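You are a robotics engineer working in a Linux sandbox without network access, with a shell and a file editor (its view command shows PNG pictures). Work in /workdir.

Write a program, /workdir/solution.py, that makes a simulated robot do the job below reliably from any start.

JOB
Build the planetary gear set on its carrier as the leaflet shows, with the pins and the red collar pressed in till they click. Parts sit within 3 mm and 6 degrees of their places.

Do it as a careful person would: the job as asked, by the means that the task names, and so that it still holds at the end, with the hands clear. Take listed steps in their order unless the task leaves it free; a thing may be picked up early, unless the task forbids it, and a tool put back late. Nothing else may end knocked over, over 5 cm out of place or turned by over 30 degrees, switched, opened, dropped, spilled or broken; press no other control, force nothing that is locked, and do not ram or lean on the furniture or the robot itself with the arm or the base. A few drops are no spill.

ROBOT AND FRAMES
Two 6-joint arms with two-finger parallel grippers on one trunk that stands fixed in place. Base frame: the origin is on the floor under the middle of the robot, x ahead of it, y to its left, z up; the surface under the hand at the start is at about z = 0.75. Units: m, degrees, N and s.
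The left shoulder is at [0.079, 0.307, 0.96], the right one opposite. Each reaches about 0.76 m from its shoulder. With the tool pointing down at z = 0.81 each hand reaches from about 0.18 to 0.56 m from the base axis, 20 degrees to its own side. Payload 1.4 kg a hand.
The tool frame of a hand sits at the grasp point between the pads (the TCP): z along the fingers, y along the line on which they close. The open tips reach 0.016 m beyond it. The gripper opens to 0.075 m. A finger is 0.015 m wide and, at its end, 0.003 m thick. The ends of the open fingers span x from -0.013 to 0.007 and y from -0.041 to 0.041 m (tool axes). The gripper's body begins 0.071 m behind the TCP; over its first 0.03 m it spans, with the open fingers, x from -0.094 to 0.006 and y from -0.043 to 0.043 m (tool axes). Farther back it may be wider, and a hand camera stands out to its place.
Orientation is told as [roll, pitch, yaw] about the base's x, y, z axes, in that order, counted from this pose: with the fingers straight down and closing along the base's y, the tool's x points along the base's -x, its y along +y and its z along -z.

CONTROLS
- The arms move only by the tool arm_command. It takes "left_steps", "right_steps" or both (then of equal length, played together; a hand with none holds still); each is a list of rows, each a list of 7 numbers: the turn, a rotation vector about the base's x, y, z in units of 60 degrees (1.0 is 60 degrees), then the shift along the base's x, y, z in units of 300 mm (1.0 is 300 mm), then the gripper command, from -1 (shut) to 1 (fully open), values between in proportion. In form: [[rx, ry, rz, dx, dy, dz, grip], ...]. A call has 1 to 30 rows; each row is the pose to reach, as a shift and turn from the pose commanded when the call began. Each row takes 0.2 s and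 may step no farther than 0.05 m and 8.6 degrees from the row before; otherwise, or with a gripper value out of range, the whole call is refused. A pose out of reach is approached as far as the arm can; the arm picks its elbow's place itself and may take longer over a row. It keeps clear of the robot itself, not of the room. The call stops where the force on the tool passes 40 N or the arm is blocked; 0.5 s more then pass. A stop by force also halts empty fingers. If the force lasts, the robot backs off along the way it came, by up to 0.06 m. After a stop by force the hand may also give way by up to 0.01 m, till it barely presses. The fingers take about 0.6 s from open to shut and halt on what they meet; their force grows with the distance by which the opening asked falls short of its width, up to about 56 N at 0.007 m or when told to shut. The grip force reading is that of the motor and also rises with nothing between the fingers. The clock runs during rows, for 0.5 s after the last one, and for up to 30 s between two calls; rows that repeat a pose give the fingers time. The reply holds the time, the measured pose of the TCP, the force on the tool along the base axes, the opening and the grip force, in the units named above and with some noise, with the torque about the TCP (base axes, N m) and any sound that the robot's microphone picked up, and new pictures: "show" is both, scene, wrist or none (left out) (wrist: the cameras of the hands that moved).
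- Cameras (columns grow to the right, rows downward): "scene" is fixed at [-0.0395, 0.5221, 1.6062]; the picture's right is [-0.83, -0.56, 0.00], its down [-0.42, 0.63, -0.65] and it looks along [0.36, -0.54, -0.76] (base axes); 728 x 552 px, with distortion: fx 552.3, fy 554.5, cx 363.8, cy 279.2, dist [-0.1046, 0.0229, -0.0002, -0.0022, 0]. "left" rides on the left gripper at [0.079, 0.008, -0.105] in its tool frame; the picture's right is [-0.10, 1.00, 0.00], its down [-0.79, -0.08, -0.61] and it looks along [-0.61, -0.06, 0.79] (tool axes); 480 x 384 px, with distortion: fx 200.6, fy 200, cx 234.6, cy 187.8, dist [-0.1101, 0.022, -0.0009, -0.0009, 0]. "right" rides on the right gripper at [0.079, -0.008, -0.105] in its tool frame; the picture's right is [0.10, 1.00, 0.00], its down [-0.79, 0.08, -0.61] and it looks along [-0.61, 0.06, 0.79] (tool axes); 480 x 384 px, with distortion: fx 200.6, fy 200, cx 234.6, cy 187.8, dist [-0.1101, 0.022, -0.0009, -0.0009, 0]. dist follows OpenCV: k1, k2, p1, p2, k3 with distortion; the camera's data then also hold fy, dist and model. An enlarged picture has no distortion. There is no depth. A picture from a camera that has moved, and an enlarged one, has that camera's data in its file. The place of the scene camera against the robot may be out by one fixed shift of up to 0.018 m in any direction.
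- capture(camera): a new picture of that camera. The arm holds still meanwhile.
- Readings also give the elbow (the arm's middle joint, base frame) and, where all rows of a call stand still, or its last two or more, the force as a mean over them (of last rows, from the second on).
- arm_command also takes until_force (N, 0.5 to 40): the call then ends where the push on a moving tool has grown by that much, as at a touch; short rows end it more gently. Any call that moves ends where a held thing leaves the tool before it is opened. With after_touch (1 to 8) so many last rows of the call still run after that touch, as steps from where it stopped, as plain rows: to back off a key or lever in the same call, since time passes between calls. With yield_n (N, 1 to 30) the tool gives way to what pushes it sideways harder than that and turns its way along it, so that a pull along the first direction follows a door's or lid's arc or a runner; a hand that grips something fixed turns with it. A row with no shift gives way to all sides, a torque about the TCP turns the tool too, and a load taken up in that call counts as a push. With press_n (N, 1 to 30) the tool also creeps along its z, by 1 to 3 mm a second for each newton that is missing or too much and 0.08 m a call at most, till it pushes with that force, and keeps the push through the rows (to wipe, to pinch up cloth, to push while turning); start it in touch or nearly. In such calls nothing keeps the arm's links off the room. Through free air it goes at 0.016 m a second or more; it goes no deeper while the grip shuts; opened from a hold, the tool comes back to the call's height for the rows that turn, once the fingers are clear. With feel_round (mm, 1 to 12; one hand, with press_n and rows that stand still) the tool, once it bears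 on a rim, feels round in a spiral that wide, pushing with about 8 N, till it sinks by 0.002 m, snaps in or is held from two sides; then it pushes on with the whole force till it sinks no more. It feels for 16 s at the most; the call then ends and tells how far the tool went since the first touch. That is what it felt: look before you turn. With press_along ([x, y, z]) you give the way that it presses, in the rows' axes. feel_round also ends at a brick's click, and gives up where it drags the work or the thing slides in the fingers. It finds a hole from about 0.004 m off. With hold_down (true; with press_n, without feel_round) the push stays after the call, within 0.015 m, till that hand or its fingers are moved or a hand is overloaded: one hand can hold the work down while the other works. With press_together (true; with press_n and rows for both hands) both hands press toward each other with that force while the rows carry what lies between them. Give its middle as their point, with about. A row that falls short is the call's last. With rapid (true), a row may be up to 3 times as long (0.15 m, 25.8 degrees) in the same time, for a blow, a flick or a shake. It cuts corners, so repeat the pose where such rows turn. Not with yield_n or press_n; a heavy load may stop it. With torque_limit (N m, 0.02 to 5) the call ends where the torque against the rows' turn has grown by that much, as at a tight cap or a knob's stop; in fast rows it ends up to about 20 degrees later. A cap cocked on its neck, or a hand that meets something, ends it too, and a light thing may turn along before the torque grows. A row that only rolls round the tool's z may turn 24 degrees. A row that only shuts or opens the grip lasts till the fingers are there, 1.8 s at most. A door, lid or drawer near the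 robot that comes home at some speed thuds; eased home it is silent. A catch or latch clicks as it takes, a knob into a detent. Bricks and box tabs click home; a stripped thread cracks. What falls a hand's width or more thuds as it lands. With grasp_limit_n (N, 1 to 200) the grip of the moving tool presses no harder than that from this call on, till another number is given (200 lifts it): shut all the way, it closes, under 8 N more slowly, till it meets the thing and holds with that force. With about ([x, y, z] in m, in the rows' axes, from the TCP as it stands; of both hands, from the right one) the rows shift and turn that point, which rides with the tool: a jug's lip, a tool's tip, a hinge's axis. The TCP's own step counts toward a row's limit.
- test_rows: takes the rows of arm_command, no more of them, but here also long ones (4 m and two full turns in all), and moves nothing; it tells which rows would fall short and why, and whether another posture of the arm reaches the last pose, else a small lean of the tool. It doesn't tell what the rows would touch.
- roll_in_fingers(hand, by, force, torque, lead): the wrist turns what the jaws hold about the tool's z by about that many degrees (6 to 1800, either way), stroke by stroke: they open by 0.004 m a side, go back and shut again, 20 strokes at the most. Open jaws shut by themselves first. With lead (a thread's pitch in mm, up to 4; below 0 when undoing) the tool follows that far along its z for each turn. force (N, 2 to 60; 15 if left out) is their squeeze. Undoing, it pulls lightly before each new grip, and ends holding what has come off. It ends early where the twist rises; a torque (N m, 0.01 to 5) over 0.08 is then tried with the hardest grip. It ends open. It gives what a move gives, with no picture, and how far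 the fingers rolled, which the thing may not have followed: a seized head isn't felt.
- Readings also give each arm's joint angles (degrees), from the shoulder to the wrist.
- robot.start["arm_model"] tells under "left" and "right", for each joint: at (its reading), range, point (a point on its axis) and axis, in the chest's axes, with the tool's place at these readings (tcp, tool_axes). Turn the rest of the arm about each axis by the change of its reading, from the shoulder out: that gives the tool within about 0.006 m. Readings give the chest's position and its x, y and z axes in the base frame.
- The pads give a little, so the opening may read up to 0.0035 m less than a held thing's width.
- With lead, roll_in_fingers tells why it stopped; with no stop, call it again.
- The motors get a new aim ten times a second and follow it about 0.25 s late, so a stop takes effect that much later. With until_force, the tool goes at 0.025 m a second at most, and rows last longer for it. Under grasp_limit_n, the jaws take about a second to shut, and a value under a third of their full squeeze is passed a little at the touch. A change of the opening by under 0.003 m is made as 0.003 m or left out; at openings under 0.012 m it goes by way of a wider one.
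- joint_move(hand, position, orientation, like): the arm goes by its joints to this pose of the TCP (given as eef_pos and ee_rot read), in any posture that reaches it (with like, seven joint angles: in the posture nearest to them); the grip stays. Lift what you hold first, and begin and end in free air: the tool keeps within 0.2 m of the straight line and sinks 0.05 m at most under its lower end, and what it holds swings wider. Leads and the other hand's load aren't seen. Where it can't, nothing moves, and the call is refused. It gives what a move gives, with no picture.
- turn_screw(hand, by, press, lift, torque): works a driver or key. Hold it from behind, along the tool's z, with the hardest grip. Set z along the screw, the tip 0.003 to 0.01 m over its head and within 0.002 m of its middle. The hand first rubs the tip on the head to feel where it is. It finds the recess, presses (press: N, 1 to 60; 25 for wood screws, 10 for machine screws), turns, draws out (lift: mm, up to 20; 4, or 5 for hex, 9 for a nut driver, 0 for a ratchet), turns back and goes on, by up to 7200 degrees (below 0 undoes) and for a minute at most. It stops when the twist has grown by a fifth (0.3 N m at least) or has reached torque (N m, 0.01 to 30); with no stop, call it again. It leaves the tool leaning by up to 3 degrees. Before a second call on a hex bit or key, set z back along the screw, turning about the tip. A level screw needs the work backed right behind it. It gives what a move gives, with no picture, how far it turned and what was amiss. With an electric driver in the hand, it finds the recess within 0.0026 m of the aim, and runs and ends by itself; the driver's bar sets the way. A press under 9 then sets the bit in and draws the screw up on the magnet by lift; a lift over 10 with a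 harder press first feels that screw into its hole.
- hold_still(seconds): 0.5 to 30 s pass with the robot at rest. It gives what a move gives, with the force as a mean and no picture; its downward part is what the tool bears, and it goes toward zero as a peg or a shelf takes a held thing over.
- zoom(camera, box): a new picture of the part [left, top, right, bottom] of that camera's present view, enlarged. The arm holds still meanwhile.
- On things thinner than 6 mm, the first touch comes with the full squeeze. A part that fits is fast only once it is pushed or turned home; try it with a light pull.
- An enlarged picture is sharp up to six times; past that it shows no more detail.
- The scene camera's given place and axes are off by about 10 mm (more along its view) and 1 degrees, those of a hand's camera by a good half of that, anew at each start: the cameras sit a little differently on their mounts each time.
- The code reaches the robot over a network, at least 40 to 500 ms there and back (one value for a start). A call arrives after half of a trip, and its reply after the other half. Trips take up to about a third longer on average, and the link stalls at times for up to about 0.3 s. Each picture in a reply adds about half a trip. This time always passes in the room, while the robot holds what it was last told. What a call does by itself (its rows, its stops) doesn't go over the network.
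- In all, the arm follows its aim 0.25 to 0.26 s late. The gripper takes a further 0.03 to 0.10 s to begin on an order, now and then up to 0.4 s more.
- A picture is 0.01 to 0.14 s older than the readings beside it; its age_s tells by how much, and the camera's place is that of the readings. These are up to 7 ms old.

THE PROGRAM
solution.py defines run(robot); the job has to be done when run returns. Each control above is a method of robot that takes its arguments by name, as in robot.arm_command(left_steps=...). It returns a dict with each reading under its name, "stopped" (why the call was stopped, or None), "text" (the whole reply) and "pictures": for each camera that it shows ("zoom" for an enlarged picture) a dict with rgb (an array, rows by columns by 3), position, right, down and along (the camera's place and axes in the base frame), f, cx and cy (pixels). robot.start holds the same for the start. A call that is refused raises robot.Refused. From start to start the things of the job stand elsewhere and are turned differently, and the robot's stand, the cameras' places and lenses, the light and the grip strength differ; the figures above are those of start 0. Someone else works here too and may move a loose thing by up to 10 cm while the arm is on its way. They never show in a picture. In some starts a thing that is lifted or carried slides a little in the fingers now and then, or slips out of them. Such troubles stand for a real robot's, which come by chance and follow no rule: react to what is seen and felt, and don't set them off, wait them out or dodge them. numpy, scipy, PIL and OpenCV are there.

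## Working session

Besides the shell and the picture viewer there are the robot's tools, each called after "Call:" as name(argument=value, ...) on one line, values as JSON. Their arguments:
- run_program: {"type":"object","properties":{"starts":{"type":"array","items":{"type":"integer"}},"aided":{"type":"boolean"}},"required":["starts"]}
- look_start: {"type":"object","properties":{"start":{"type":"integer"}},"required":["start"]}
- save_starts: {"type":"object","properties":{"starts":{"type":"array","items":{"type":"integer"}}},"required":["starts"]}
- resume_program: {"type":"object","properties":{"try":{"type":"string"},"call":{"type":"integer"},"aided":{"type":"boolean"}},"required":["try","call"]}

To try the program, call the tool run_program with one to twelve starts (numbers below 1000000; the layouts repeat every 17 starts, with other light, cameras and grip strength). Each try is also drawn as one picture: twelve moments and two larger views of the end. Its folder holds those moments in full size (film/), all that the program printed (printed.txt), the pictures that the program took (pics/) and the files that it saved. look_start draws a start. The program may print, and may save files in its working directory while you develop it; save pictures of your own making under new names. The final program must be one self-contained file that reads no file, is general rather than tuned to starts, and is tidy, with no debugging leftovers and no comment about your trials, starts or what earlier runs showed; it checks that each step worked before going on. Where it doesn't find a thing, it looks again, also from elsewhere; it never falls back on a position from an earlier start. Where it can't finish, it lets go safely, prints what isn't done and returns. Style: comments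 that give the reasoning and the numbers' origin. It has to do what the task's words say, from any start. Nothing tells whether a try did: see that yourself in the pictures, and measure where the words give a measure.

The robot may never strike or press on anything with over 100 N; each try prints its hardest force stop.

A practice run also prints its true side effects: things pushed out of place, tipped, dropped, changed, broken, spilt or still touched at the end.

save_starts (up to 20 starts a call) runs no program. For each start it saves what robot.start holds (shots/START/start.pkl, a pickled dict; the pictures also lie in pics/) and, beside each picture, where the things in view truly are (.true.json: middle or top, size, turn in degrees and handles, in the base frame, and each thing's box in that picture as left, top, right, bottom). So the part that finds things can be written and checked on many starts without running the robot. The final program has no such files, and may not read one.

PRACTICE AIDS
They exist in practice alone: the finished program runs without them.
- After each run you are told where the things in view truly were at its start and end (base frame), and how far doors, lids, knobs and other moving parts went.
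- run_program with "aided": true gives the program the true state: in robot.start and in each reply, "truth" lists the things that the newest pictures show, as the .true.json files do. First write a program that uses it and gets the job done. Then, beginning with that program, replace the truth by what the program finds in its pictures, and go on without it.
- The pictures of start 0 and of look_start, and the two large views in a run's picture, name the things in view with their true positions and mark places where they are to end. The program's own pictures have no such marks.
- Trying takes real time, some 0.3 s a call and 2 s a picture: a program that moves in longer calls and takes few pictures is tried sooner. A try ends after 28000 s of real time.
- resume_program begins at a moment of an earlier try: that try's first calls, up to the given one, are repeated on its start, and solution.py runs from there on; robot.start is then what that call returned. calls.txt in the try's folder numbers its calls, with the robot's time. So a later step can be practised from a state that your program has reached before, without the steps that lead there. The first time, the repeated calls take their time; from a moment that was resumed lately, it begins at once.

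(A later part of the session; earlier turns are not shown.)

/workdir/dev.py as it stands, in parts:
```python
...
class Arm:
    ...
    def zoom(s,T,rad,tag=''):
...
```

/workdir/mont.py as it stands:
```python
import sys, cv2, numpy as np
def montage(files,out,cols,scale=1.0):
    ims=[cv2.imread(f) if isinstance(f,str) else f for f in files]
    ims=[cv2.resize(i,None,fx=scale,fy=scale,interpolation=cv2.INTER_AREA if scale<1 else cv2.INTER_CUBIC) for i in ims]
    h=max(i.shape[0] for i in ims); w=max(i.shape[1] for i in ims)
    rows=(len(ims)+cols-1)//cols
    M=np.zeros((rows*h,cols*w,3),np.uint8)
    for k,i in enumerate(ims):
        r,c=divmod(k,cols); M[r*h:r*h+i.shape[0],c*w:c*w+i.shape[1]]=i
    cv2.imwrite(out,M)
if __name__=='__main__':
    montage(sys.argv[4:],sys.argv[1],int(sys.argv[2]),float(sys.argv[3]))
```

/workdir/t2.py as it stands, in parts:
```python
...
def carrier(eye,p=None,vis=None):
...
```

View /workdir/start0/pics/000_scene.png

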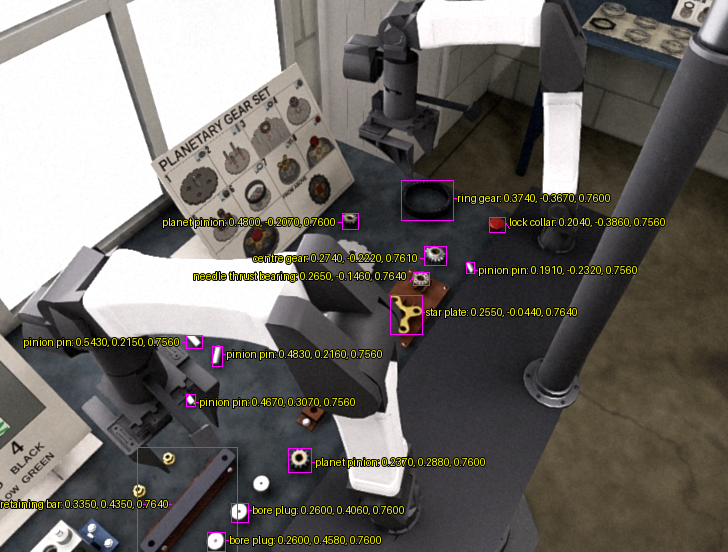

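```bash
cd /workdir && python3 -c "
import pickle,cv2,numpy as np
from mont import montage
D=pickle.load(open('runs/007_start10/log.pkl','rb'))
L=D['log'] if isinstance(D,dict) else D
print([(i,l['tag'],l['h']) for i,l in enumerate(L)])
montage([l['pic']['rgb'][...,::-1].copy() for l in L][:24],'v/a.png',6,0.6)
"; ls runs; ls v | head -50
python3 - <<'E'
import json,glob
for s in range(17):
    seen={}
    for f in sorted(glob.glob(f'/workdir/shots/{s}/**/*.true.json',recursive=True)):
        d=json.load(open(f))
        if s==0 and not seen: print(json.dumps(d)[:900])
        break
E
```

```text
002_start1
003_start4
004_start4
005_start10
005_start13
005_start4
006_start13
006_start4
007_start10
008_start4
009_start4
a.png
b.png
{"time_s": 0.0, "things": [{"name": "needle thrust bearing", "centre": [0.265, -0.146, 0.764], "size": [0.033, 0.033, 0.004], "yaw": -87.0, "tilt": 0, "foot_top_z": [0.762, 0.766]}, {"name": "centre gear", "centre": [0.274, -0.222, 0.761], "size": [0.044, 0.044, 0.022], "yaw": -169.0, "tilt": 0, "foot_top_z": [0.75, 0.771]}, {"name": "planet pinion", "centre": [0.48, -0.207, 0.76], "size": [0.033, 0.033, 0.02], "yaw": 22.0, "tilt": 0, "foot_top_z": [0.75, 0.77], "box": [16, 227, 34, 241]}, {"name": "planet pinion", "centre": [0.237, 0.288, 0.76], "size": [0.033, 0.033, 0.02], "yaw": -148.0, "tilt": 0, "foot_top_z": [0.75, 0.77], "box": [138, 79, 164, 105]}, {"name": "planet pinion", "centre": [0.362, 0.046, 0.76], "size": [0.033, 0.033, 0.02], "yaw": -115.0, "tilt": 0, "foot_top_z": [0.75, 0.77], "box": [61, 174, 82, 191]}, {"name": "planet pinion", "centre": [0.427, 0.078, 0.76], "size"Traceback (most recent call last):
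  File "<string>", line 6, in <module>
    print([(i,l['tag'],l['h']) for i,l in enumerate(L)])
                       ~^^^^^
KeyError: 'h'
```

View /workdir/v/a.png

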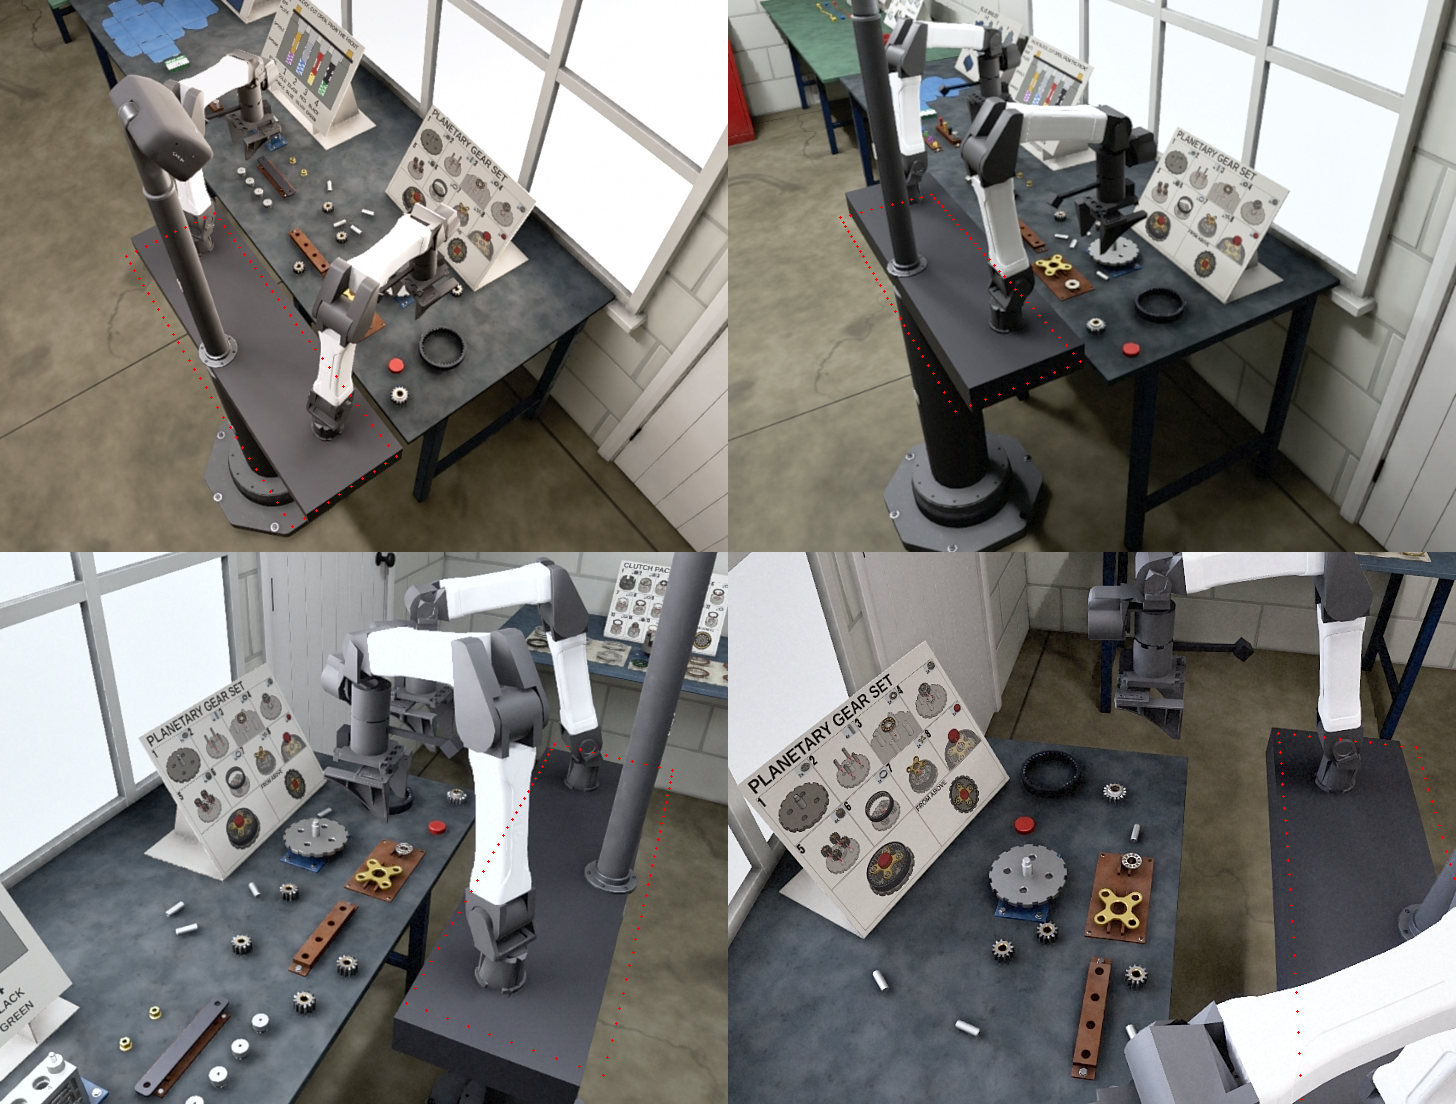

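```bash
cd /workdir && python3 -c "
import pickle,cv2,numpy as np
from mont import montage
D=pickle.load(open('runs/007_start10/log.pkl','rb'))
L=D['log'] if isinstance(D,dict) else D
print(D.keys() if isinstance(D,dict) else '')
print([(i,l.get('tag'),l['pic']['rgb'].shape) for i,l in enumerate(L)])
montage([l['pic']['rgb'][...,::-1].copy() for l in L if l['pic']['rgb'].shape[0]<400][:30],'v/a.png',6,0.6)
"
python3 - <<'E'
import json,glob
names=['pinion pin','planet pinion','centre gear','ring gear','lock collar','needle thrust bearing','star plate']
for s in range(17):
    seen={}
    for f in sorted(glob.glob(f'/workdir/shots/{s}/**/*.true.json',recursive=True)):
        for t in json.load(open(f))['things']:
            seen[(t['name'],tuple(t.get('centre',t.get('top',[0]))))]=t
    sp=[t for t in seen.values() if t['name']=='star plate'][0]['centre']
    print(s,'c(%.2f,%.2f)'%(sp[0]+.155,sp[1]-.036),' | '.join(n.split()[-1][:6]+' '+' '.join('%.2f,%.2f'%tuple(t['centre'][:2]) for t in seen.values() if t['name']==n) for n in names[:5]))
E
```

```text
dict_keys(['start', 'log'])
[(0, 'centre gear', (384, 480, 3)), (1, 'centre gear', (384, 480, 3)), (2, 'lock collar', (384, 480, 3)), (3, 'lock collar', (384, 480, 3)), (4, 'needle thrust bearing', (384, 480, 3)), (5, 'needle thrust bearing', (384, 480, 3)), (6, 'star plate', (384, 480, 3)), (7, 'star plate', (384, 480, 3)), (8, 'ring gear', (384, 480, 3)), (9, 'ring gear', (384, 480, 3)), (10, 'pinion', (384, 480, 3)), (11, 'pinion', (384, 480, 3)), (12, 'pin', (384, 480, 3)), (13, 'pin', (384, 480, 3)), (14, 'rack', (384, 480, 3)), (15, 'finger', (549, 728, 3)), (16, 'finger', (549, 728, 3)), (17, 'finger', (549, 728, 3)), (18, 'finger', (549, 728, 3))]
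0 c(0.41,-0.08) pin 0.48,0.22 0.54,0.21 0.47,0.31 0.19,-0.23 | pinion 0.48,-0.21 0.24,0.29 0.36,0.05 0.43,0.08 | gear 0.27,-0.22 | gear 0.37,-0.37 | collar 0.20,-0.39
1 c(0.46,-0.03) pin 0.47,0.18 0.53,0.21 0.50,0.36 0.44,0.23 | pinion 0.41,0.18 0.26,0.16 0.56,-0.14 0.45,0.29 | gear 0.26,-0.30 | gear 0.42,-0.26 | collar 0.30,-0.23
2 c(0.46,-0.08) pin 0.40,0.03 0.39,-0.14 0.40,0.08 0.47,0.06 | pinion 0.26,0.19 0.44,0.17 0.53,0.18 0.51,0.06 | gear 0.27,-0.30 | gear 0.44,-0.31 | collar 0.30,-0.40
3 c(0.61,0.02) pin 0.40,0.22 0.59,0.29 0.54,-0.12 0.47,0.39 | pinion 0.48,-0.14 0.56,0.15 0.59,0.41 0.76,0.32 | gear 0.48,-0.24 | gear 0.64,-0.21 | collar 0.51,-0.31
4 c(0.51,0.07) pin 0.55,0.33 0.44,0.20 0.32,0.24 0.50,0.45 | pinion 0.67,0.33 0.50,0.39 0.52,0.18 0.51,0.24 | gear 0.35,-0.10 | gear 0.48,-0.15 | collar 0.37,-0.21
5 c(0.56,0.07) pin 0.77,0.30 0.56,0.46 0.47,0.37 0.35,0.35 | pinion 0.57,0.34 0.56,0.23 0.50,0.29 0.38,0.26 | gear 0.41,-0.21 | gear 0.56,-0.20 | collar 0.48,-0.07
6 c(0.51,0.02) pin 0.64,0.30 0.59,0.34 0.54,0.20 0.55,-0.09 | pinion 0.32,0.39 0.48,0.17 0.30,0.29 0.48,0.33 | gear 0.32,-0.29 | gear 0.46,-0.21 | collar 0.32,-0.15
7 c(0.56,-0.08) pin 0.39,0.15 0.64,-0.18 0.36,0.08 0.44,-0.27 | pinion 0.52,0.20 0.52,0.30 0.63,0.15 0.37,0.25 | gear 0.38,-0.30 | gear 0.62,-0.39 | collar 0.56,-0.23
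8 c(0.51,-0.03) pin 0.60,0.11 0.41,0.13 0.45,-0.14 0.61,-0.08 | pinion 0.53,-0.16 0.56,0.30 0.48,0.18 0.49,0.26 | gear 0.32,-0.21 | gear 0.49,-0.28 | collar 0.31,-0.35
9 c(0.56,-0.08) pin 0.74,0.14 0.59,0.19 0.36,0.17 0.40,-0.22 | pinion 0.51,0.02 0.36,0.07 0.36,0.28 0.57,0.06 | gear 0.44,-0.31 | gear 0.57,-0.35 | collar 0.59,-0.21
10 c(0.46,-0.03) pin 0.44,0.33 0.25,0.12 0.37,0.19 0.27,0.20 | pinion 0.53,0.23 0.43,0.20 0.45,-0.17 0.49,0.31 | gear 0.26,-0.23 | gear 0.37,-0.28 | collar 0.28,-0.15
11 c(0.46,-0.03) pin 0.45,0.09 0.54,0.08 0.44,0.16 0.55,-0.08 | pinion 0.39,0.26 0.61,0.29 0.35,0.33 0.25,0.17 | gear 0.49,-0.21 | gear 0.46,-0.33 | collar 0.31,-0.32
12 c(0.51,0.02) pin 0.44,0.32 0.40,0.39 0.31,0.15 0.32,0.34 | pinion 0.30,0.21 0.51,0.22 0.73,0.18 0.30,0.39 | gear 0.32,-0.19 | gear 0.44,-0.22 | collar 0.55,-0.12
13 c(0.46,0.02) pin 0.25,0.17 0.53,0.22 0.47,0.31 0.55,0.18 | pinion 0.39,0.37 0.26,0.33 0.45,0.17 0.27,0.27 | gear 0.29,-0.23 | gear 0.48,-0.22 | collar 0.52,-0.09
14 c(0.41,-0.03) pin 0.26,0.10 0.50,0.19 0.46,0.13 0.26,0.30 | pinion 0.46,0.26 0.35,0.21 0.39,0.10 0.20,0.14 | gear 0.29,-0.17 | gear 0.32,-0.33 | collar 0.41,-0.19
15 c(0.51,0.07) pin 0.42,0.37 0.34,0.29 0.51,0.29 0.44,-0.03 | pinion 0.57,0.35 0.48,0.35 0.53,0.22 0.31,0.41 | gear 0.37,-0.18 | gear 0.52,-0.16 | collar 0.42,-0.24
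16 c(0.46,-0.08) pin 0.41,0.08 0.40,0.16 0.55,0.15 | pinion 0.39,-0.21 0.57,0.26 0.49,0.10 0.36,0.29 | gear 0.26,-0.32 | gear 0.40,-0.37 | collar 0.24,-0.39
```

View /workdir/v/a.png

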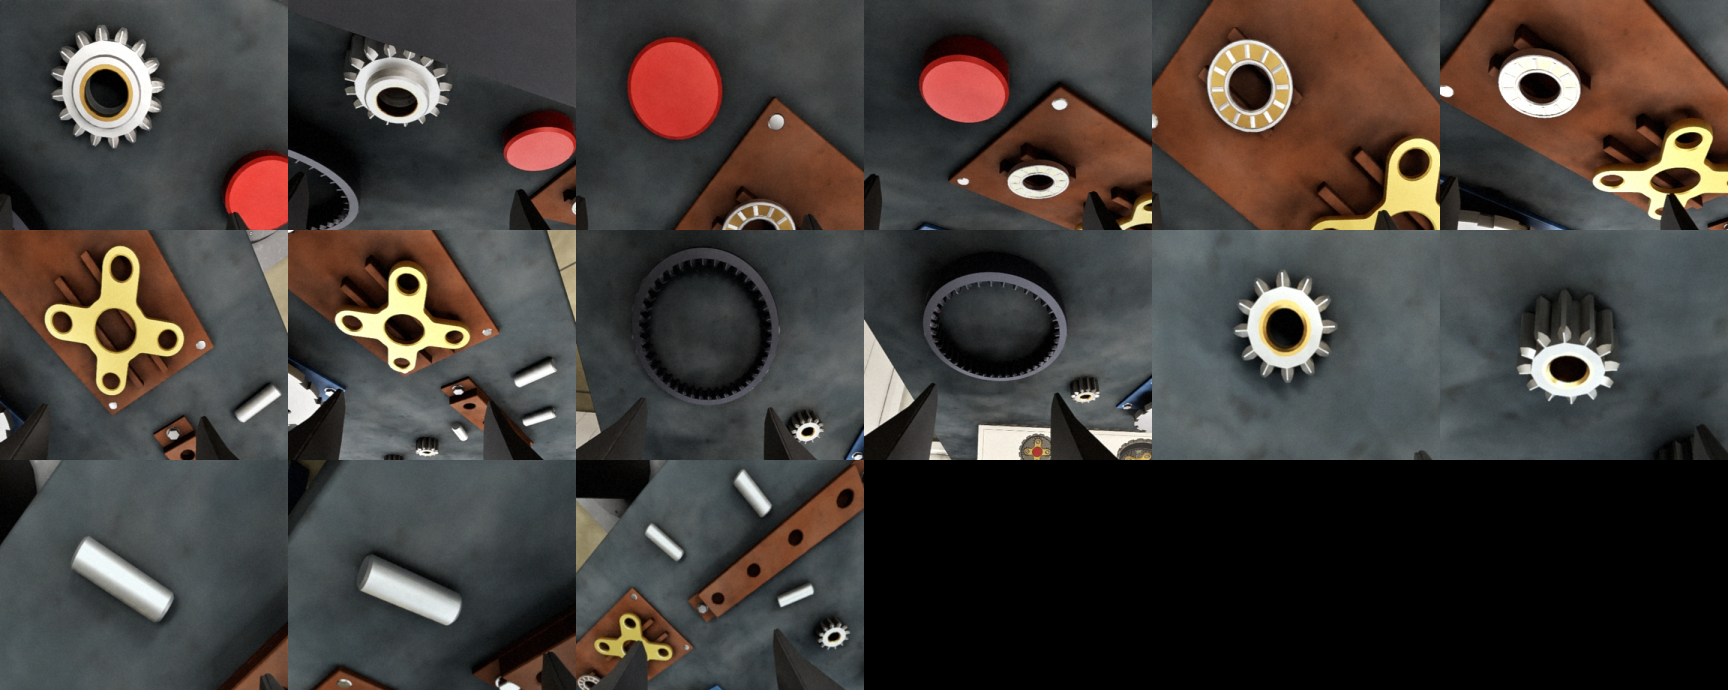

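```bash
cd /workdir && ls runs/008_start4 runs/008_start4/pics | head -40; cat runs/008_start4/calls.txt | cut -c1-160 | head -30; cat t7.py | head -40; python3 mont.py v/a.png 4 0.8 $(ls runs/008_start4/pics/*.png | tail -n +4 | head -8); python3 -c "
import pickle;s=pickle.load(open('shots/4/start.pkl','rb'));print(s['arm_model']);print(s['text'][:1500])"
```

```text
runs/008_start4:
calls.txt
film
film.png
log.pkl
pics
printed.txt
solution.py

runs/008_start4/pics:
000_left.json
000_left.png
000_right.json
000_right.png
000_scene.json
000_scene.png
003_zoom.json
003_zoom.png
006_zoom.json
006_zoom.png
008_zoom.json
008_zoom.png
010_zoom.json
010_zoom.png
1 1.6 s arm_command
2 2.6 s arm_command
3 2.8 s zoom
4 6.7 s arm_command
5 6.8 s zoom
6 8.8 s arm_command
7 8.9 s zoom
8 10.6 s arm_command
9 10.8 s zoom
import pickle,cv2,numpy as np,glob
from dev import *
from mont import montage
D=pickle.load(open(glob.glob('runs/007*/log.pkl')[0],'rb'))['log']
def crop(i,u,v,w):
    im=D[i]['pic']['rgb'][...,::-1];s=620/(2*w)
    return cv2.warpAffine(im,np.array([[s,0,-(u-w)*s],[0,s,-(v-w)*s]]),(620,620),flags=cv2.INTER_CUBIC)
g=lambda im:(255*(im/255.)**.5).astype(np.uint8)
montage([crop(0,180,145,115),crop(1,182,140,105),crop(10,222,165,105),crop(11,215,195,105),g(crop(8,215,90,75)),g(crop(9,220,110,90))],'v/a.png',3)
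{'left': {'at': [15.24, 12.07, 0.0, 89.89, 78.01, 90.02, 15.25], 'range': [[-148.0, 173.0], [-88.0, 118.0], [0.0, 0.0], [2.0, 175.0], [-88.0, 88.0], [2.0, 178.0], [-118.0, 118.0]], 'point': [[0.06, 0.3, -0.0409], [0.0793, 0.2947, 0.0], [0.0793, 0.2947, 0.0], [0.1325, 0.2802, 0.2582], [0.3758, 0.214, 0.2661], [0.414, 0.2036, 0.1921], [0.3759, 0.214, 0.1568]], 'axis': [[0.0, 0.0, -1.0], [0.2628, 0.9649, 0.0], [0.0, 0.0, 0.0], [0.2628, 0.9649, 0.0], [0.2628, 0.9649, 0.0], [0.9649, -0.2628, 0.0004], [-0.0005, -0.0002, 1.0]], 'slides': [False, False, False, False, False, False, False], 'tcp': [0.3319, 0.214, 0.0258], 'tool_axes': [[-1.0, -0.0003, -0.0005], [-0.0003, 1.0, 0.0002], [0.0005, 0.0002, -1.0]]}, 'right': {'at': [44.54, 17.87, 0.0, 82.45, 79.58, 90.15, 44.32], 'range': [[-148.0, 173.0], [-88.0, 118.0], [0.0, 0.0], [2.0, 175.0], [-88.0, 88.0], [2.0, 178.0], [-118.0, 118.0]], 'point': [[0.06, -0.3, -0.0409], [0.0742, -0.286, 0.0], [0.0742, -0.286, 0.0], [0.132, -0.2291, 0.2513], [0.3115, -0.0525, 0.2664], [0.3397, -0.0248, 0.1924], [0.3117, -0.0525, 0.1571]], 'axis': [[0.0, 0.0, 1.0], [-0.7014, 0.7128, 0.0], [0.0, 0.0, 0.0], [-0.7014, 0.7128, 0.0], [-0.7014, 0.7128, 0.0], [-0.7128, -0.7014, -0.0016], [0.003, -0.0008, -1.0]], 'slides': [False, False, False, False, False, False, False], 'tcp': [0.2681, -0.0528, 0.0259], 'tool_axes': [[-1.0, -0.0037, -0.003], [-0.0037, 1.0, -0.0008], [0.003, -0.0008, -1.0]]}}
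time_s: 0.0
left_eef_pos: [0.3318, 0.214, 0.9858]
left_ee_rot: [0.0, 0.0, 0.0]
left_ft_force: [-0.4, 0.0, 0.0]
left_torque: [0.0, 0.03, 0.02]
left_finger_gap: 0.0751
left_finger_force: 0.1
left_joint angles: [15.2, 12.1, 0.0, 89.9, 78.0, 90.0, 15.3]
left_elbow: [0.1321, 0.2799, 1.2181]
right_eef_pos: [0.2682, -0.0525, 0.9859]
right_ee_rot: [0.0, -0.2, 0.2]
right_ft_force: [-0.2, -0.4, -0.1]
right_torque: [0.02, -0.03, -0.01]
right_finger_gap: 0.0751
right_finger_force: 0.0
right_joint angles: [44.5, 17.9, 0.0, 82.5, 79.6, 90.2, 44.3]
right_elbow: [0.132, -0.229, 1.2109]
chest position: [-0.0, -0.0, 0.9599]
chest axes: [[1.0, 0.0004, 0.0], [-0.0004, 1.0, 0.0], [0.0, 0.0, 1.0]]
```

View /workdir/v/a.png

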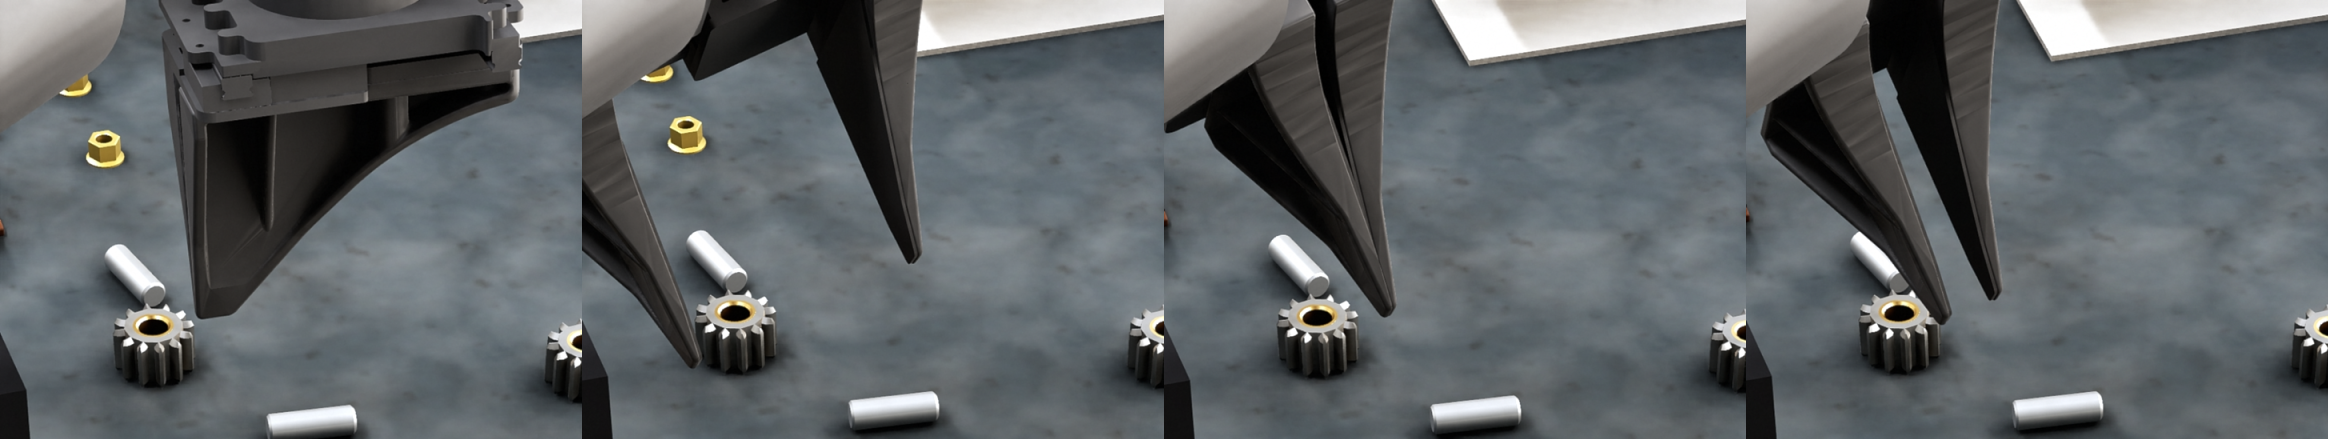

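```bash
mkdir -p /workdir/src && cd /workdir && cat > src/m1_geometry.py <<'E'
"""Builds the planetary gear set on its carrier.

Lengths are millimetres and angles radians, except where the robot is spoken to.
A pose is a 4 x 4 matrix in the base frame.
"""
import cv2
import numpy as np
from scipy import ndimage
from scipy.optimize import least_squares

DEG = np.pi / 180
X, Y, Z = np.eye(3)
TABLE = 750.0                               # height of the bench, from the task


class Trouble(Exception):
    """A step did not work out; whoever catches this looks again and retries."""


# ------------------------------------------------------------------ geometry

def norm(v):
    return np.linalg.norm(v, axis=-1)


def unit(v):
    return v / (norm(v)[..., None] + 1e-12)


def wrap(angle, period=2 * np.pi):
    return (angle + period / 2) % period - period / 2


def heading(angle):
    """Level unit vector(s) at this bearing."""
    return np.stack([np.cos(angle), np.sin(angle), np.zeros_like(angle)], -1)


def shift(v):
    v = np.asarray(v, float)
    T = np.tile(np.eye(4), v.shape[:-1] + (1, 1))
    T[..., :3, 3] = v
    return T


def spin(axis, angle):
    """Turn(s) about the x, y or z axis (0, 1, 2)."""
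    T = np.tile(np.eye(4), np.shape(angle) + (1, 1))
    i, j = (axis + 1) % 3, (axis + 2) % 3
    T[..., i, i] = T[..., j, j] = np.cos(angle)
    T[..., j, i] = np.sin(angle)
    T[..., i, j] = -np.sin(angle)
    return T


def twist(v):
    """Pose from six numbers: a shift and a rotation vector."""
    T = shift(v[:3])
    T[:3, :3] = cv2.Rodrigues(np.array(v[3:], float))[0]
    return T


def untwist(T):
    return np.r_[T[:3, 3], cv2.Rodrigues(np.ascontiguousarray(T[:3, :3]))[0].ravel()]


def inv(T):
    return np.linalg.inv(T)


def place_of(T):
    return T[..., :3, 3]


def yaw_of(T):
    return np.arctan2(T[1, 0], T[0, 0])


def tilt_of(T):
    return np.arccos(np.clip(T[2, 2], -1, 1))


def apply(T, points):
    return points @ np.swapaxes(T[..., :3, :3], -1, -2) + (
        place_of(T) if T.ndim == 2 else place_of(T)[..., None, :])


def upright(place, yaw=0.0):
    return shift(place) @ spin(2, yaw)


def tool_pose(place, yaw, lean):
    """Fingers down, facing along yaw; a positive lean tips them forward, away from the camera."""
    return shift(place) @ spin(2, yaw) @ spin(1, np.pi - lean)


def change(A, B):
    """Shift and turn (base axes) that take pose A to pose B."""
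    return np.r_[place_of(B) - place_of(A), untwist(B @ inv(A))[3:]]


def moved(T, step):
    """Pose T after a shift and a turn (base axes) about its own origin."""
    out = twist(np.r_[0, 0, 0, step[3:]]) @ T
    out[:3, 3] = place_of(T) + step[:3]
    return out
E
cat > src/m2_arm.py <<'E'


# ---------------------------------------------------------------------- arms

OPEN = 75.0                                 # widest opening of the fingers
# Measured on this arm: how far each joint trails its command because of friction,
# and how stiff each joint is (N mm per radian).
TRAIL = np.array([0.2, 0.45, 0.4, 0.4, 0.25, 0.2]) * DEG
STIFFNESS = np.array([75e3, 75e3, 75e3, 9.5e3, 9.5e3, 9.5e3])


def read_pose(reply, side):
    roll, pitch, yaw = np.radians(reply[side + '_ee_rot'])
    return (shift(np.array(reply[side + '_eef_pos']) * 1000) @ spin(2, yaw) @ spin(1, pitch)
            @ spin(0, roll) @ spin(1, np.pi))


def picture_pose(picture):
    T = shift(np.array(picture['position']) * 1000)
    u, _, v = np.linalg.svd(np.array([picture[k] for k in ('right', 'down', 'along')]).T)
    T[:3, :3] = u @ v
    return T


class Chain:
    """Closed-form kinematics: a swivel, three joints that pitch, a side tilt and a roll."""
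    AXES = (2, 1, 1, 1, 0, 2)

    def __init__(self, start, side):
        model = start['arm_model'][side]
        used = [i for i, axis in enumerate(model['axis']) if any(axis)]
        chest = np.array(start['chest position'])
        point = (np.array(model['point'])[used] + chest) * 1000
        axis = np.array(model['axis'])[used]
        tool = read_pose(start, side)
        wrist = point[5] + axis[5] * ((point[4] - point[5]) @ axis[5])
        self.base = np.r_[point[0, :2], point[1, 2]]
        self.lead = norm(point[1] - self.base)
        self.upper, self.fore, self.link = norm(np.diff([*point[1:4], wrist], axis=0))
        self.offset = tool[:3, :3].T @ ((model['tcp'] + chest) * 1000 - wrist)
        q = self.solve(tool)
        sign = np.sign((self.jacobian(q)[3:].T * axis).sum(1))
        travel = np.radians(np.array(model['range']) - np.array(model['at'])[:, None])[used]
        self.low, self.high = np.sort(q[:, None] + sign[:, None] * travel).T

    def frames(self, q):
        steps = (self.base, self.lead * X, self.upper * Z, self.fore * Z, self.link * Z, 0 * Z)
        out = [np.eye(4)]
        for i, (step, axis) in enumerate(zip(steps, self.AXES)):
            out.append(out[-1] @ shift(step) @ spin(axis, q[..., i]))
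        return out[1:] + [out[-1] @ shift(self.offset)]

    def pose(self, q):
        return self.frames(q)[-1]

    def jacobian(self, q):
        *joints, tool = self.frames(q)
        axis = np.array([T[:3, k] for T, k in zip(joints, self.AXES)])
        lever = place_of(tool) - place_of(np.array(joints))
        return np.vstack([np.cross(axis, lever).T, axis.T])

    def solve(self, T):
        """Joint angles, elbow up; out of reach, those of the stretched arm."""
        wrist = place_of(T) - T[..., :3, :3] @ self.offset - self.base
        swivel = np.arctan2(wrist[..., 1], wrist[..., 0])
        M = spin(2, -swivel) @ T
        pitch = np.arctan2(M[..., 0, 2], M[..., 2, 2]) % (2 * np.pi)
        out = norm(wrist[..., :2]) - self.lead - self.link * np.sin(pitch)
        up = wrist[..., 2] - self.link * np.cos(pitch)
        a, b = self.upper, self.fore
        elbow = np.arccos(np.clip((out ** 2 + up ** 2 - a * a - b * b) / (2 * a * b), -1, 1))
        shoulder = np.arctan2(out, up) - np.arctan2(b * np.sin(elbow), a + b * np.cos(elbow))
        return np.stack([swivel, shoulder, elbow, pitch - shoulder - elbow,
                         -np.arcsin(np.clip(M[..., 1, 2], -1, 1)),
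                         np.arctan2(M[..., 1, 0], M[..., 1, 1])], -1)


class Hand:
    """One arm with its gripper and camera.

    The readings come from the motors and miss the true pose by an offset in each joint and a
    shift of the whole arm; the camera sits a little off its nominal mount. These errors are
    measured on the carrier, and all poses that a Hand takes or gives are corrected by them.
    """

    def __init__(self, robot, side):
        self.robot, self.side = robot, side
        self.chain = Chain(robot.start, side)
        self.lens = robot.start['pictures'][side]
        self.nominal_mount = inv(read_pose(robot.start, side)) @ picture_pose(self.lens)
        self.errors = np.zeros(15)          # 6 joints, 3 shift, 6 camera mount
        self.opening = OPEN                 # as commanded
        self.take_reading(robot.start)
        self.aim = self.q.copy()            # joint angles of the commanded pose
        self.sense = np.zeros(6)            # the way in which each joint moved last

    def take_reading(self, reply):
        self.q = self.chain.solve(read_pose(reply, self.side))
        self.gap = reply[self.side + '_finger_gap'] * 1000
        self.force = np.array(reply[self.side + '_ft_force'])
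        self.stopped = reply['stopped']
        self.clicked = 'click' in reply['text']

    def tool(self, q=None, errors=None):
        q = self.q if q is None else q
        errors = self.errors if errors is None else errors
        return shift(errors[6:9]) @ self.chain.pose(q + errors[:6])

    def mount(self, errors=None):
        return moved(self.nominal_mount, (self.errors if errors is None else errors)[9:])

    def camera(self, q=None, errors=None):
        return self.tool(q, errors) @ self.mount(errors)

    def joints(self, T):
        return self.chain.solve(shift(-self.errors[6:9]) @ T) - self.errors[:6]

    def leeway(self, T):
        """Angle left to the nearest joint limit. An arm that is stretched, or whose wrist is
        over its own base, follows badly; both count as limits."""
        q = self.joints(T)
        room = np.minimum(q - self.chain.low, self.chain.high - q).min(-1)
        wrist = norm((place_of(self.chain.frames(q)[4]) - self.chain.base)[..., :2])
        return np.minimum(np.minimum(room, q[..., 2] - 16 * DEG), (wrist - 130) / 200)

    def play(self, aims, free=True, **options):
        """Commands these joint angles, one to a row. In free air the joints end up trailing the
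        command by a known angle, which tells where the command really stands: that takes up
        sag under a load, and whatever a stopped call has left undone."""
        for first in range(0, len(aims), 30):
            part, before, origin = aims[first:first + 30], self.q, self.chain.pose(self.aim)
            rows = []
            for T in self.chain.pose(np.array(part)):
                step = change(origin, T)
                rows.append([*map(float, np.r_[step[3:] / (60 * DEG), step[:3] / 300]),
                             float(np.clip(2 * self.opening / OPEN - 1, -1, 1))])
            self.take_reading(self.robot.arm_command(**{self.side + '_steps': rows}, **options))
            self.aim = self.q.copy() if self.stopped else np.array(part[-1])
            if self.stopped:
                return
        if free:
            self.aim = self.q + np.clip(self.aim - self.q, -TRAIL, TRAIL)
            went = abs(self.q - before) > 0.1 * DEG
            self.aim[went] = (self.q + TRAIL * self.sense)[went]

    def follow(self, path, pace=1.0, free=True, load=None, **options):
        """Runs along a path of joint angles, easing in and out, with each joint's command ahead
        by what it trails. load is a force (N) that the tool shall exert at the end."""
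        path = np.vstack([self.q, path])
        poses = self.chain.pose(path)
        steps = np.array([change(A, B) for A, B in zip(poses, poses[1:])])
        # At pace 1 a row averages 22 mm or 4 degrees, which leaves room for the easing.
        length = np.r_[0, np.cumsum(np.maximum(norm(steps[:, :3]) / 22,
                                               norm(steps[:, 3:]) / (4 * DEG)) + 1e-9)]
        count = int(np.ceil(length[-1] / pace)) + 1
        eased = (1 - np.cos(np.pi * np.arange(1, count + 1) / count)) / 2
        aims, turning, ahead = [], self.q.copy(), self.aim - self.q
        for share in eased:
            q = np.array([np.interp(share * length[-1], length, column) for column in path.T])
            going = abs(q - turning) > 0.03 * DEG
            self.sense[going] = np.sign(q - turning)[going]
            turning[going] = q[going]
            aims.append(q + np.where(going | (turning != self.q), TRAIL * self.sense, ahead))
        if load is not None:
            bend = self.chain.jacobian(path[-1])[:3].T @ load / STIFFNESS
            aims = [aim + share * bend for aim, share in zip(aims, eased)]
        self.play(self.spread(aims) + aims[-1:], free, **options)

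    def spread(self, aims):
        """Fills in rows wherever a step would pass the robot's limit of 50 mm or 8.6 degrees."""
        out, last = [], self.aim
        for aim in aims:
            step = change(self.chain.pose(last), self.chain.pose(aim))
            count = int(max(norm(step[:3]) / 42, norm(step[3:]) / (7.4 * DEG))) + 1
            out += list(np.linspace(last, aim, count + 1)[1:])
            last = aim
        return out

    def straight(self, goal, start=None):
        """Joint angles along a straight line of the tool."""
        start = self.tool() if start is None else start
        step = change(start, goal)
        count = int(max(norm(step[:3]) / 8, norm(step[3:]) / (4 * DEG))) + 1
        return self.joints(np.array([moved(start, step * (k + 1) / count) for k in range(count)]))

    def go(self, goal, pace=0.5, **options):
        self.follow(self.straight(goal), pace, **options)

    def settle(self, goal, within=0.5, tries=5):
        """Nudges the tool until the readings put it at the goal."""
        for _ in range(tries):
            miss = change(self.tool(), goal)
            if norm(miss[:3] * [1, 1, 0.5]) < within and norm(miss[3:]) < 0.6 * DEG:
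                break
            self.go(goal)

    def grip(self, opening, force=200):
        self.opening = opening
        self.play([self.aim] * 3, free=False, grasp_limit_n=force)

    def look(self, point, radius):
        """An enlarged picture that takes in this radius round a point."""
        lens = self.lens
        seen = apply(inv(self.camera()), np.asarray(point, float))
        # Past six times, a box 64 pixels high, enlarging shows no more.
        half = np.array([1.25, 1]) * np.clip(lens['f'] * radius / max(seen[2], 1), 32, 190)
        size = np.array(lens['rgb'].shape[1::-1])
        middle = np.clip(project(lens, seen), half, size - half)
        box = [int(round(v)) for v in (*(middle - half), *(middle + half))]
        return View(self.robot.zoom(camera=self.side, box=box)['pictures']['zoom'], self)
E
cat > src/m3_vision.py <<'E'


# -------------------------------------------------------------------- vision
#
# A thing is known by its edges. Each row of an edge table holds a point, the edge's direction
# there, the way from its inner to its outer side, and the mix of red, green and blue in which the
# inner side is the brighter one (all zero where that depends on the background).

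LIGHT = np.array([1, 1, 1]) / 3
WARM = np.array([0.7, 0.3, -1.0])           # brass and yellow against steel
RED = np.array([1.0, -0.8, -0.2])
EITHER = np.zeros(3)


def project(lens, seen):
    """Pixels of points given in the camera's axes."""
    depth = np.maximum(seen[..., 2], 1.0)
    x, y = seen[..., 0] / depth, seen[..., 1] / depth
    if lens.get('dist') is not None:
        k1, k2, p1, p2, k3 = lens['dist']
        r = np.minimum(x * x + y * y, 4)    # the polynomial means nothing outside the picture
        gain = 1 + r * (k1 + r * (k2 + r * k3))
        x, y = (x * gain + 2 * p1 * x * y + p2 * (r + 2 * x * x),
                y * gain + p1 * (r + 2 * y * y) + 2 * p2 * x * y)
    return np.stack([lens['f'] * x + lens['cx'], lens.get('fy', lens['f']) * y + lens['cy']], -1)


class View:
    """A picture of a hand's camera. Its pose follows that hand's present calibration."""

    def __init__(self, picture, hand):
        self.lens, self.hand, self.q, self.gap = picture, hand, hand.q.copy(), hand.gap
        self.zoom = inv(hand.camera(errors=np.zeros(15))) @ picture_pose(picture)
        self.rgb = cv2.GaussianBlur(picture['rgb'].astype(np.float32), (0, 0), 0.7)
        self.refresh()

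    def refresh(self):
        self.tool = self.hand.tool(self.q)
        self.pose = self.hand.camera(self.q) @ self.zoom
        self.eye, self.to_camera = place_of(self.pose), inv(self.pose)

    def pixels(self, points):
        return project(self.lens, apply(self.to_camera, points))

    def inside(self, pixels, border=3):
        size = np.array(self.rgb.shape[1::-1])
        return ((pixels >= border) & (pixels < size - border)).all(-1)

    def sample(self, pixels):
        grid = pixels.astype(np.float32).reshape(len(pixels), -1, 2)
        colours = cv2.remap(self.rgb, grid, None, cv2.INTER_LINEAR, borderMode=cv2.BORDER_REPLICATE)
        return colours.reshape(pixels.shape[:-1] + (3,))


def edge_rows(points, along, outward, colour):
    return np.hstack([np.broadcast_to(part, points.shape)
                      for part in (points, along, outward, colour)])


def arc(radius, z, count, colour, centre=(0, 0), span=(0, 2 * np.pi)):
    angle = span[0] + (np.arange(count) + 0.5) / count * (span[1] - span[0])
    return edge_rows(radius * heading(angle) + [centre[0], centre[1], z],
                     heading(angle + np.pi / 2), heading(angle), colour)


def segment(a, b, count, outward, colour):
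    a, b = np.array(a, float), np.array(b, float)
    share = (np.arange(count)[:, None] + 0.5) / count
    return edge_rows(a + share * (b - a), unit(b - a), outward, colour)


def flanks(radius, low, high, count, eye, colour):
    """The two outlines of a cylinder round the z axis."""
    bearing = np.arctan2(eye[1], eye[0])
    half = np.arccos(min(1, radius / max(norm(eye[:2]), 1e-6)))
    return np.vstack([segment(radius * out + low * Z, radius * out + high * Z, count, out, colour)
                      for out in heading(bearing + np.array([-half, half]))])


def behind_cylinder(points, eye, radius, low, high):
    """Which points a cylinder round the z axis hides from the eye."""
    ray = eye - points
    ends = np.sort((np.array([low, high]) - points[..., 2:]) / (ray[..., 2:] + 1e-9)).clip(0, 1)
    nearest = -(points * ray)[..., :2].sum(-1) / (norm(ray[..., :2]) ** 2 + 1e-9)
    nearest = nearest.clip(ends[..., 0], ends[..., 1])[..., None]
    return (ends[..., 1] > ends[..., 0]) & (norm((points + nearest * ray)[..., :2]) < radius)


def trace(view, edges, pose, reach):
    """Looks across each edge for the nearest clear step in the picture.
    Gives the pixels found, the edges' normals there and the steps' strength from 0 to 1."""
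    pixel = view.pixels(apply(pose, edges[:, :3]))
    along = unit(view.pixels(apply(pose, edges[:, :3] + 0.1 * edges[:, 3:6])) - pixel)
    outward = view.pixels(apply(pose, edges[:, :3] + 0.1 * edges[:, 6:9])) - pixel
    normal = along[:, ::-1] * [1, -1]
    normal *= np.where((normal * outward).sum(1) < 0, -1, 1)[:, None]
    offsets = np.arange(-reach - 1, reach + 1.01, 0.5)
    across = pixel[:, None] + offsets[:, None] * normal[:, None]
    profile = sum(view.sample(across + k * along[:, None]) for k in (-1, 0, 1)) / 3
    steps, offsets = profile[:, :-2] - profile[:, 2:], offsets[1:-1]
    step = np.where(edges[:, 9:].any(1)[:, None], (steps * edges[:, None, 9:]).sum(2),
                    norm(steps) / np.sqrt(3))
    peak = (step[:, 1:-1] >= step[:, :-2]) & (step[:, 1:-1] > step[:, 2:])
    merit = peak * np.sqrt(step[:, 1:-1].clip(0)) * np.exp(-(offsets[1:-1] / reach) ** 2 / 1.3)
    best, row = merit.argmax(1) + 1, np.arange(len(edges))
    a, b, c = step[row, best - 1], step[row, best], step[row, best + 1]
    offset = offsets[best] + 0.25 * (a - c) / np.minimum(a - 2 * b + c, -1e-6)
    # Steps under 2 grey levels a pixel are grain; from 10 on they count in full.
    strength = np.where(merit.max(1) > 0, ((b - 2) / 8).clip(0, 1), 0)
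    return pixel + offset[:, None] * normal, normal, strength


class Fit:
    """A pose found in a picture. support is the share of the visible edges that agree with it."""

    def __init__(self, view, pose, edges, agree, information):
        self.view, self.pose, self.edges, self.information = view, pose, edges, information
        self.agree = agree
        self.support = agree.sum() / max(len(agree), 12)


def refine(view, outline, pose, doubt, prior=None, reaches=(6, 4, 3, 2, 2)):
    """Moves a pose until the edges that outline(pose) gives lie on the picture's.
    doubt holds how far the prior pose may be off: three shifts and three turns, base axes."""
    prior = pose if prior is None else prior
    belief = np.diag(1 / np.asarray(doubt, float) ** 2)
    edges, agree, information = np.zeros((0, 12)), np.zeros(0), belief
    for reach in reaches:
        edges = outline(pose)
        edges = edges[view.inside(view.pixels(apply(pose, edges[:, :3])))]
        if len(edges) < 6:
            return Fit(view, pose, edges, np.zeros(len(edges)), belief)
        found, normal, strength = trace(view, edges, pose, reach)
        for _ in range(3):
            points = apply(pose, edges[:, :3])
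            pixel = view.pixels(points)
            miss = ((found - pixel) * normal).sum(1)
            slope = np.stack([((view.pixels(points + 0.01 * e) - pixel) * normal).sum(1) / 0.01
                              for e in (X, Y, Z)], 1)
            slope = np.c_[slope, np.cross(points - place_of(pose), slope)]
            # Neighbouring points err alike, so each counts as good to one pixel only.
            weight = strength / (1 + (miss / (0.25 * reach)) ** 2)
            information = (slope.T * weight) @ slope
            pull = (slope.T * weight) @ miss + belief @ change(pose, prior)
            pose = moved(pose, np.linalg.solve(information + belief, pull))
        agree = strength * (abs(miss) < 1)
    return Fit(view, pose, edges, agree, information)
E
cat > build.py <<'E'
import sys,glob
# python3 build.py [driver.py] [--final]
args=[a for a in sys.argv[1:] if not a.startswith('--')]
src=''.join(open(f).read() for f in sorted(glob.glob('/workdir/src/m*.py')))
open('/workdir/lib.py','w').write(src)
if '--final' not in sys.argv:
    src+='\n\nimport sys; sys.path.insert(0,"/workdir"); import dbg\n'
    for a in args: src+=open(a).read()
    src+='\ndbg.attach(globals())\n'
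open('/workdir/solution.py','w').write(src)
compile(src,'solution.py','exec')
E
cat > dbg.py <<'E'
def attach(G): pass
E
cat > d1.py <<'E'
import pickle
def run(robot):
    rng=np.random.default_rng(1);log=[]
    H=Hand(robot,'left')
    print(H.chain.low/DEG,H.chain.high/DEG,H.chain.offset)
    for k in range(10):
        lean=rng.uniform(15,40)*DEG
        g=tool_pose([rng.uniform(380,440),rng.uniform(0,100),870],-45*DEG,lean)
        H.go(g,pace=1);e=[change(H.tool(),g)]
        for step in ([0,0,0],[0,0,0],[0,0,0],[0,0,-10],[0,0,0],[0,0,0],[*rng.normal(0,1.5,2),0],[0,0,0],[0,0,0],[0,0,-4],[0,0,-4]):
            g=shift(step)@g;H.go(g);e.append(change(H.tool(),g))
        log.append(e)
    pickle.dump(np.array(log),open('log.pkl','wb'))
E
python3 build.py d1.py && python3 -c "
import pickle,lib,numpy as np
s=pickle.load(open('shots/4/start.pkl','rb'))
print(s.keys(), s['pictures']['left']['position'], s['pictures']['left']['right'],s['left_ee_rot'])
for h in('left','right'):
  C=lib.Chain(s,h);T=lib.read_pose(s,h);q=C.solve(T);print(np.degrees(q),abs(C.pose(q)-T).max(),np.degrees(C.low).round(),np.degrees(C.high).round(),C.offset,C.upper,C.fore,C.link,C.lead)
"
```

```text
dict_keys(['stopped', 'text', 'time_s', 'left_eef_pos', 'left_ee_rot', 'left_ft_force', 'left_torque', 'left_finger_gap', 'left_finger_force', 'left_joint angles', 'left_elbow', 'right_eef_pos', 'right_ee_rot', 'right_ft_force', 'right_torque', 'right_finger_gap', 'right_finger_force', 'right_joint angles', 'right_elbow', 'chest position', 'chest axes', 'pictures', 'arm_model']) [0.2537 0.2231 1.0906] [0.0975 0.9952 0.001 ] [0.0, 0.0, 0.0]
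[-1.52356274e+01  1.20521832e+01  7.61311183e+01  9.18166985e+01
 -1.84391535e-15 -1.52356274e+01] 5.684341886080802e-14 [-173.  -88.  -12.  -74.  -88. -118.] [148. 118. 161. 102.  88. 118.] [4.39823585e+01 7.05660600e-03 1.66283030e+02] 264.0222149744221 252.269181629465 74.01701615639897 20.01449474755732
[44.55656349 17.93175353 68.59959855 93.32564706  0.13982415 44.356389  ] 1.1368683772161603e-13 [-148.  -88.  -12.  -74.  -88. -118.] [173. 118. 161. 102.  88. 118.] [ 44.07587875  -0.17636514 166.28531954] 264.0646511746698 252.26141203124982 74.0619053809093 19.940912717325656
```

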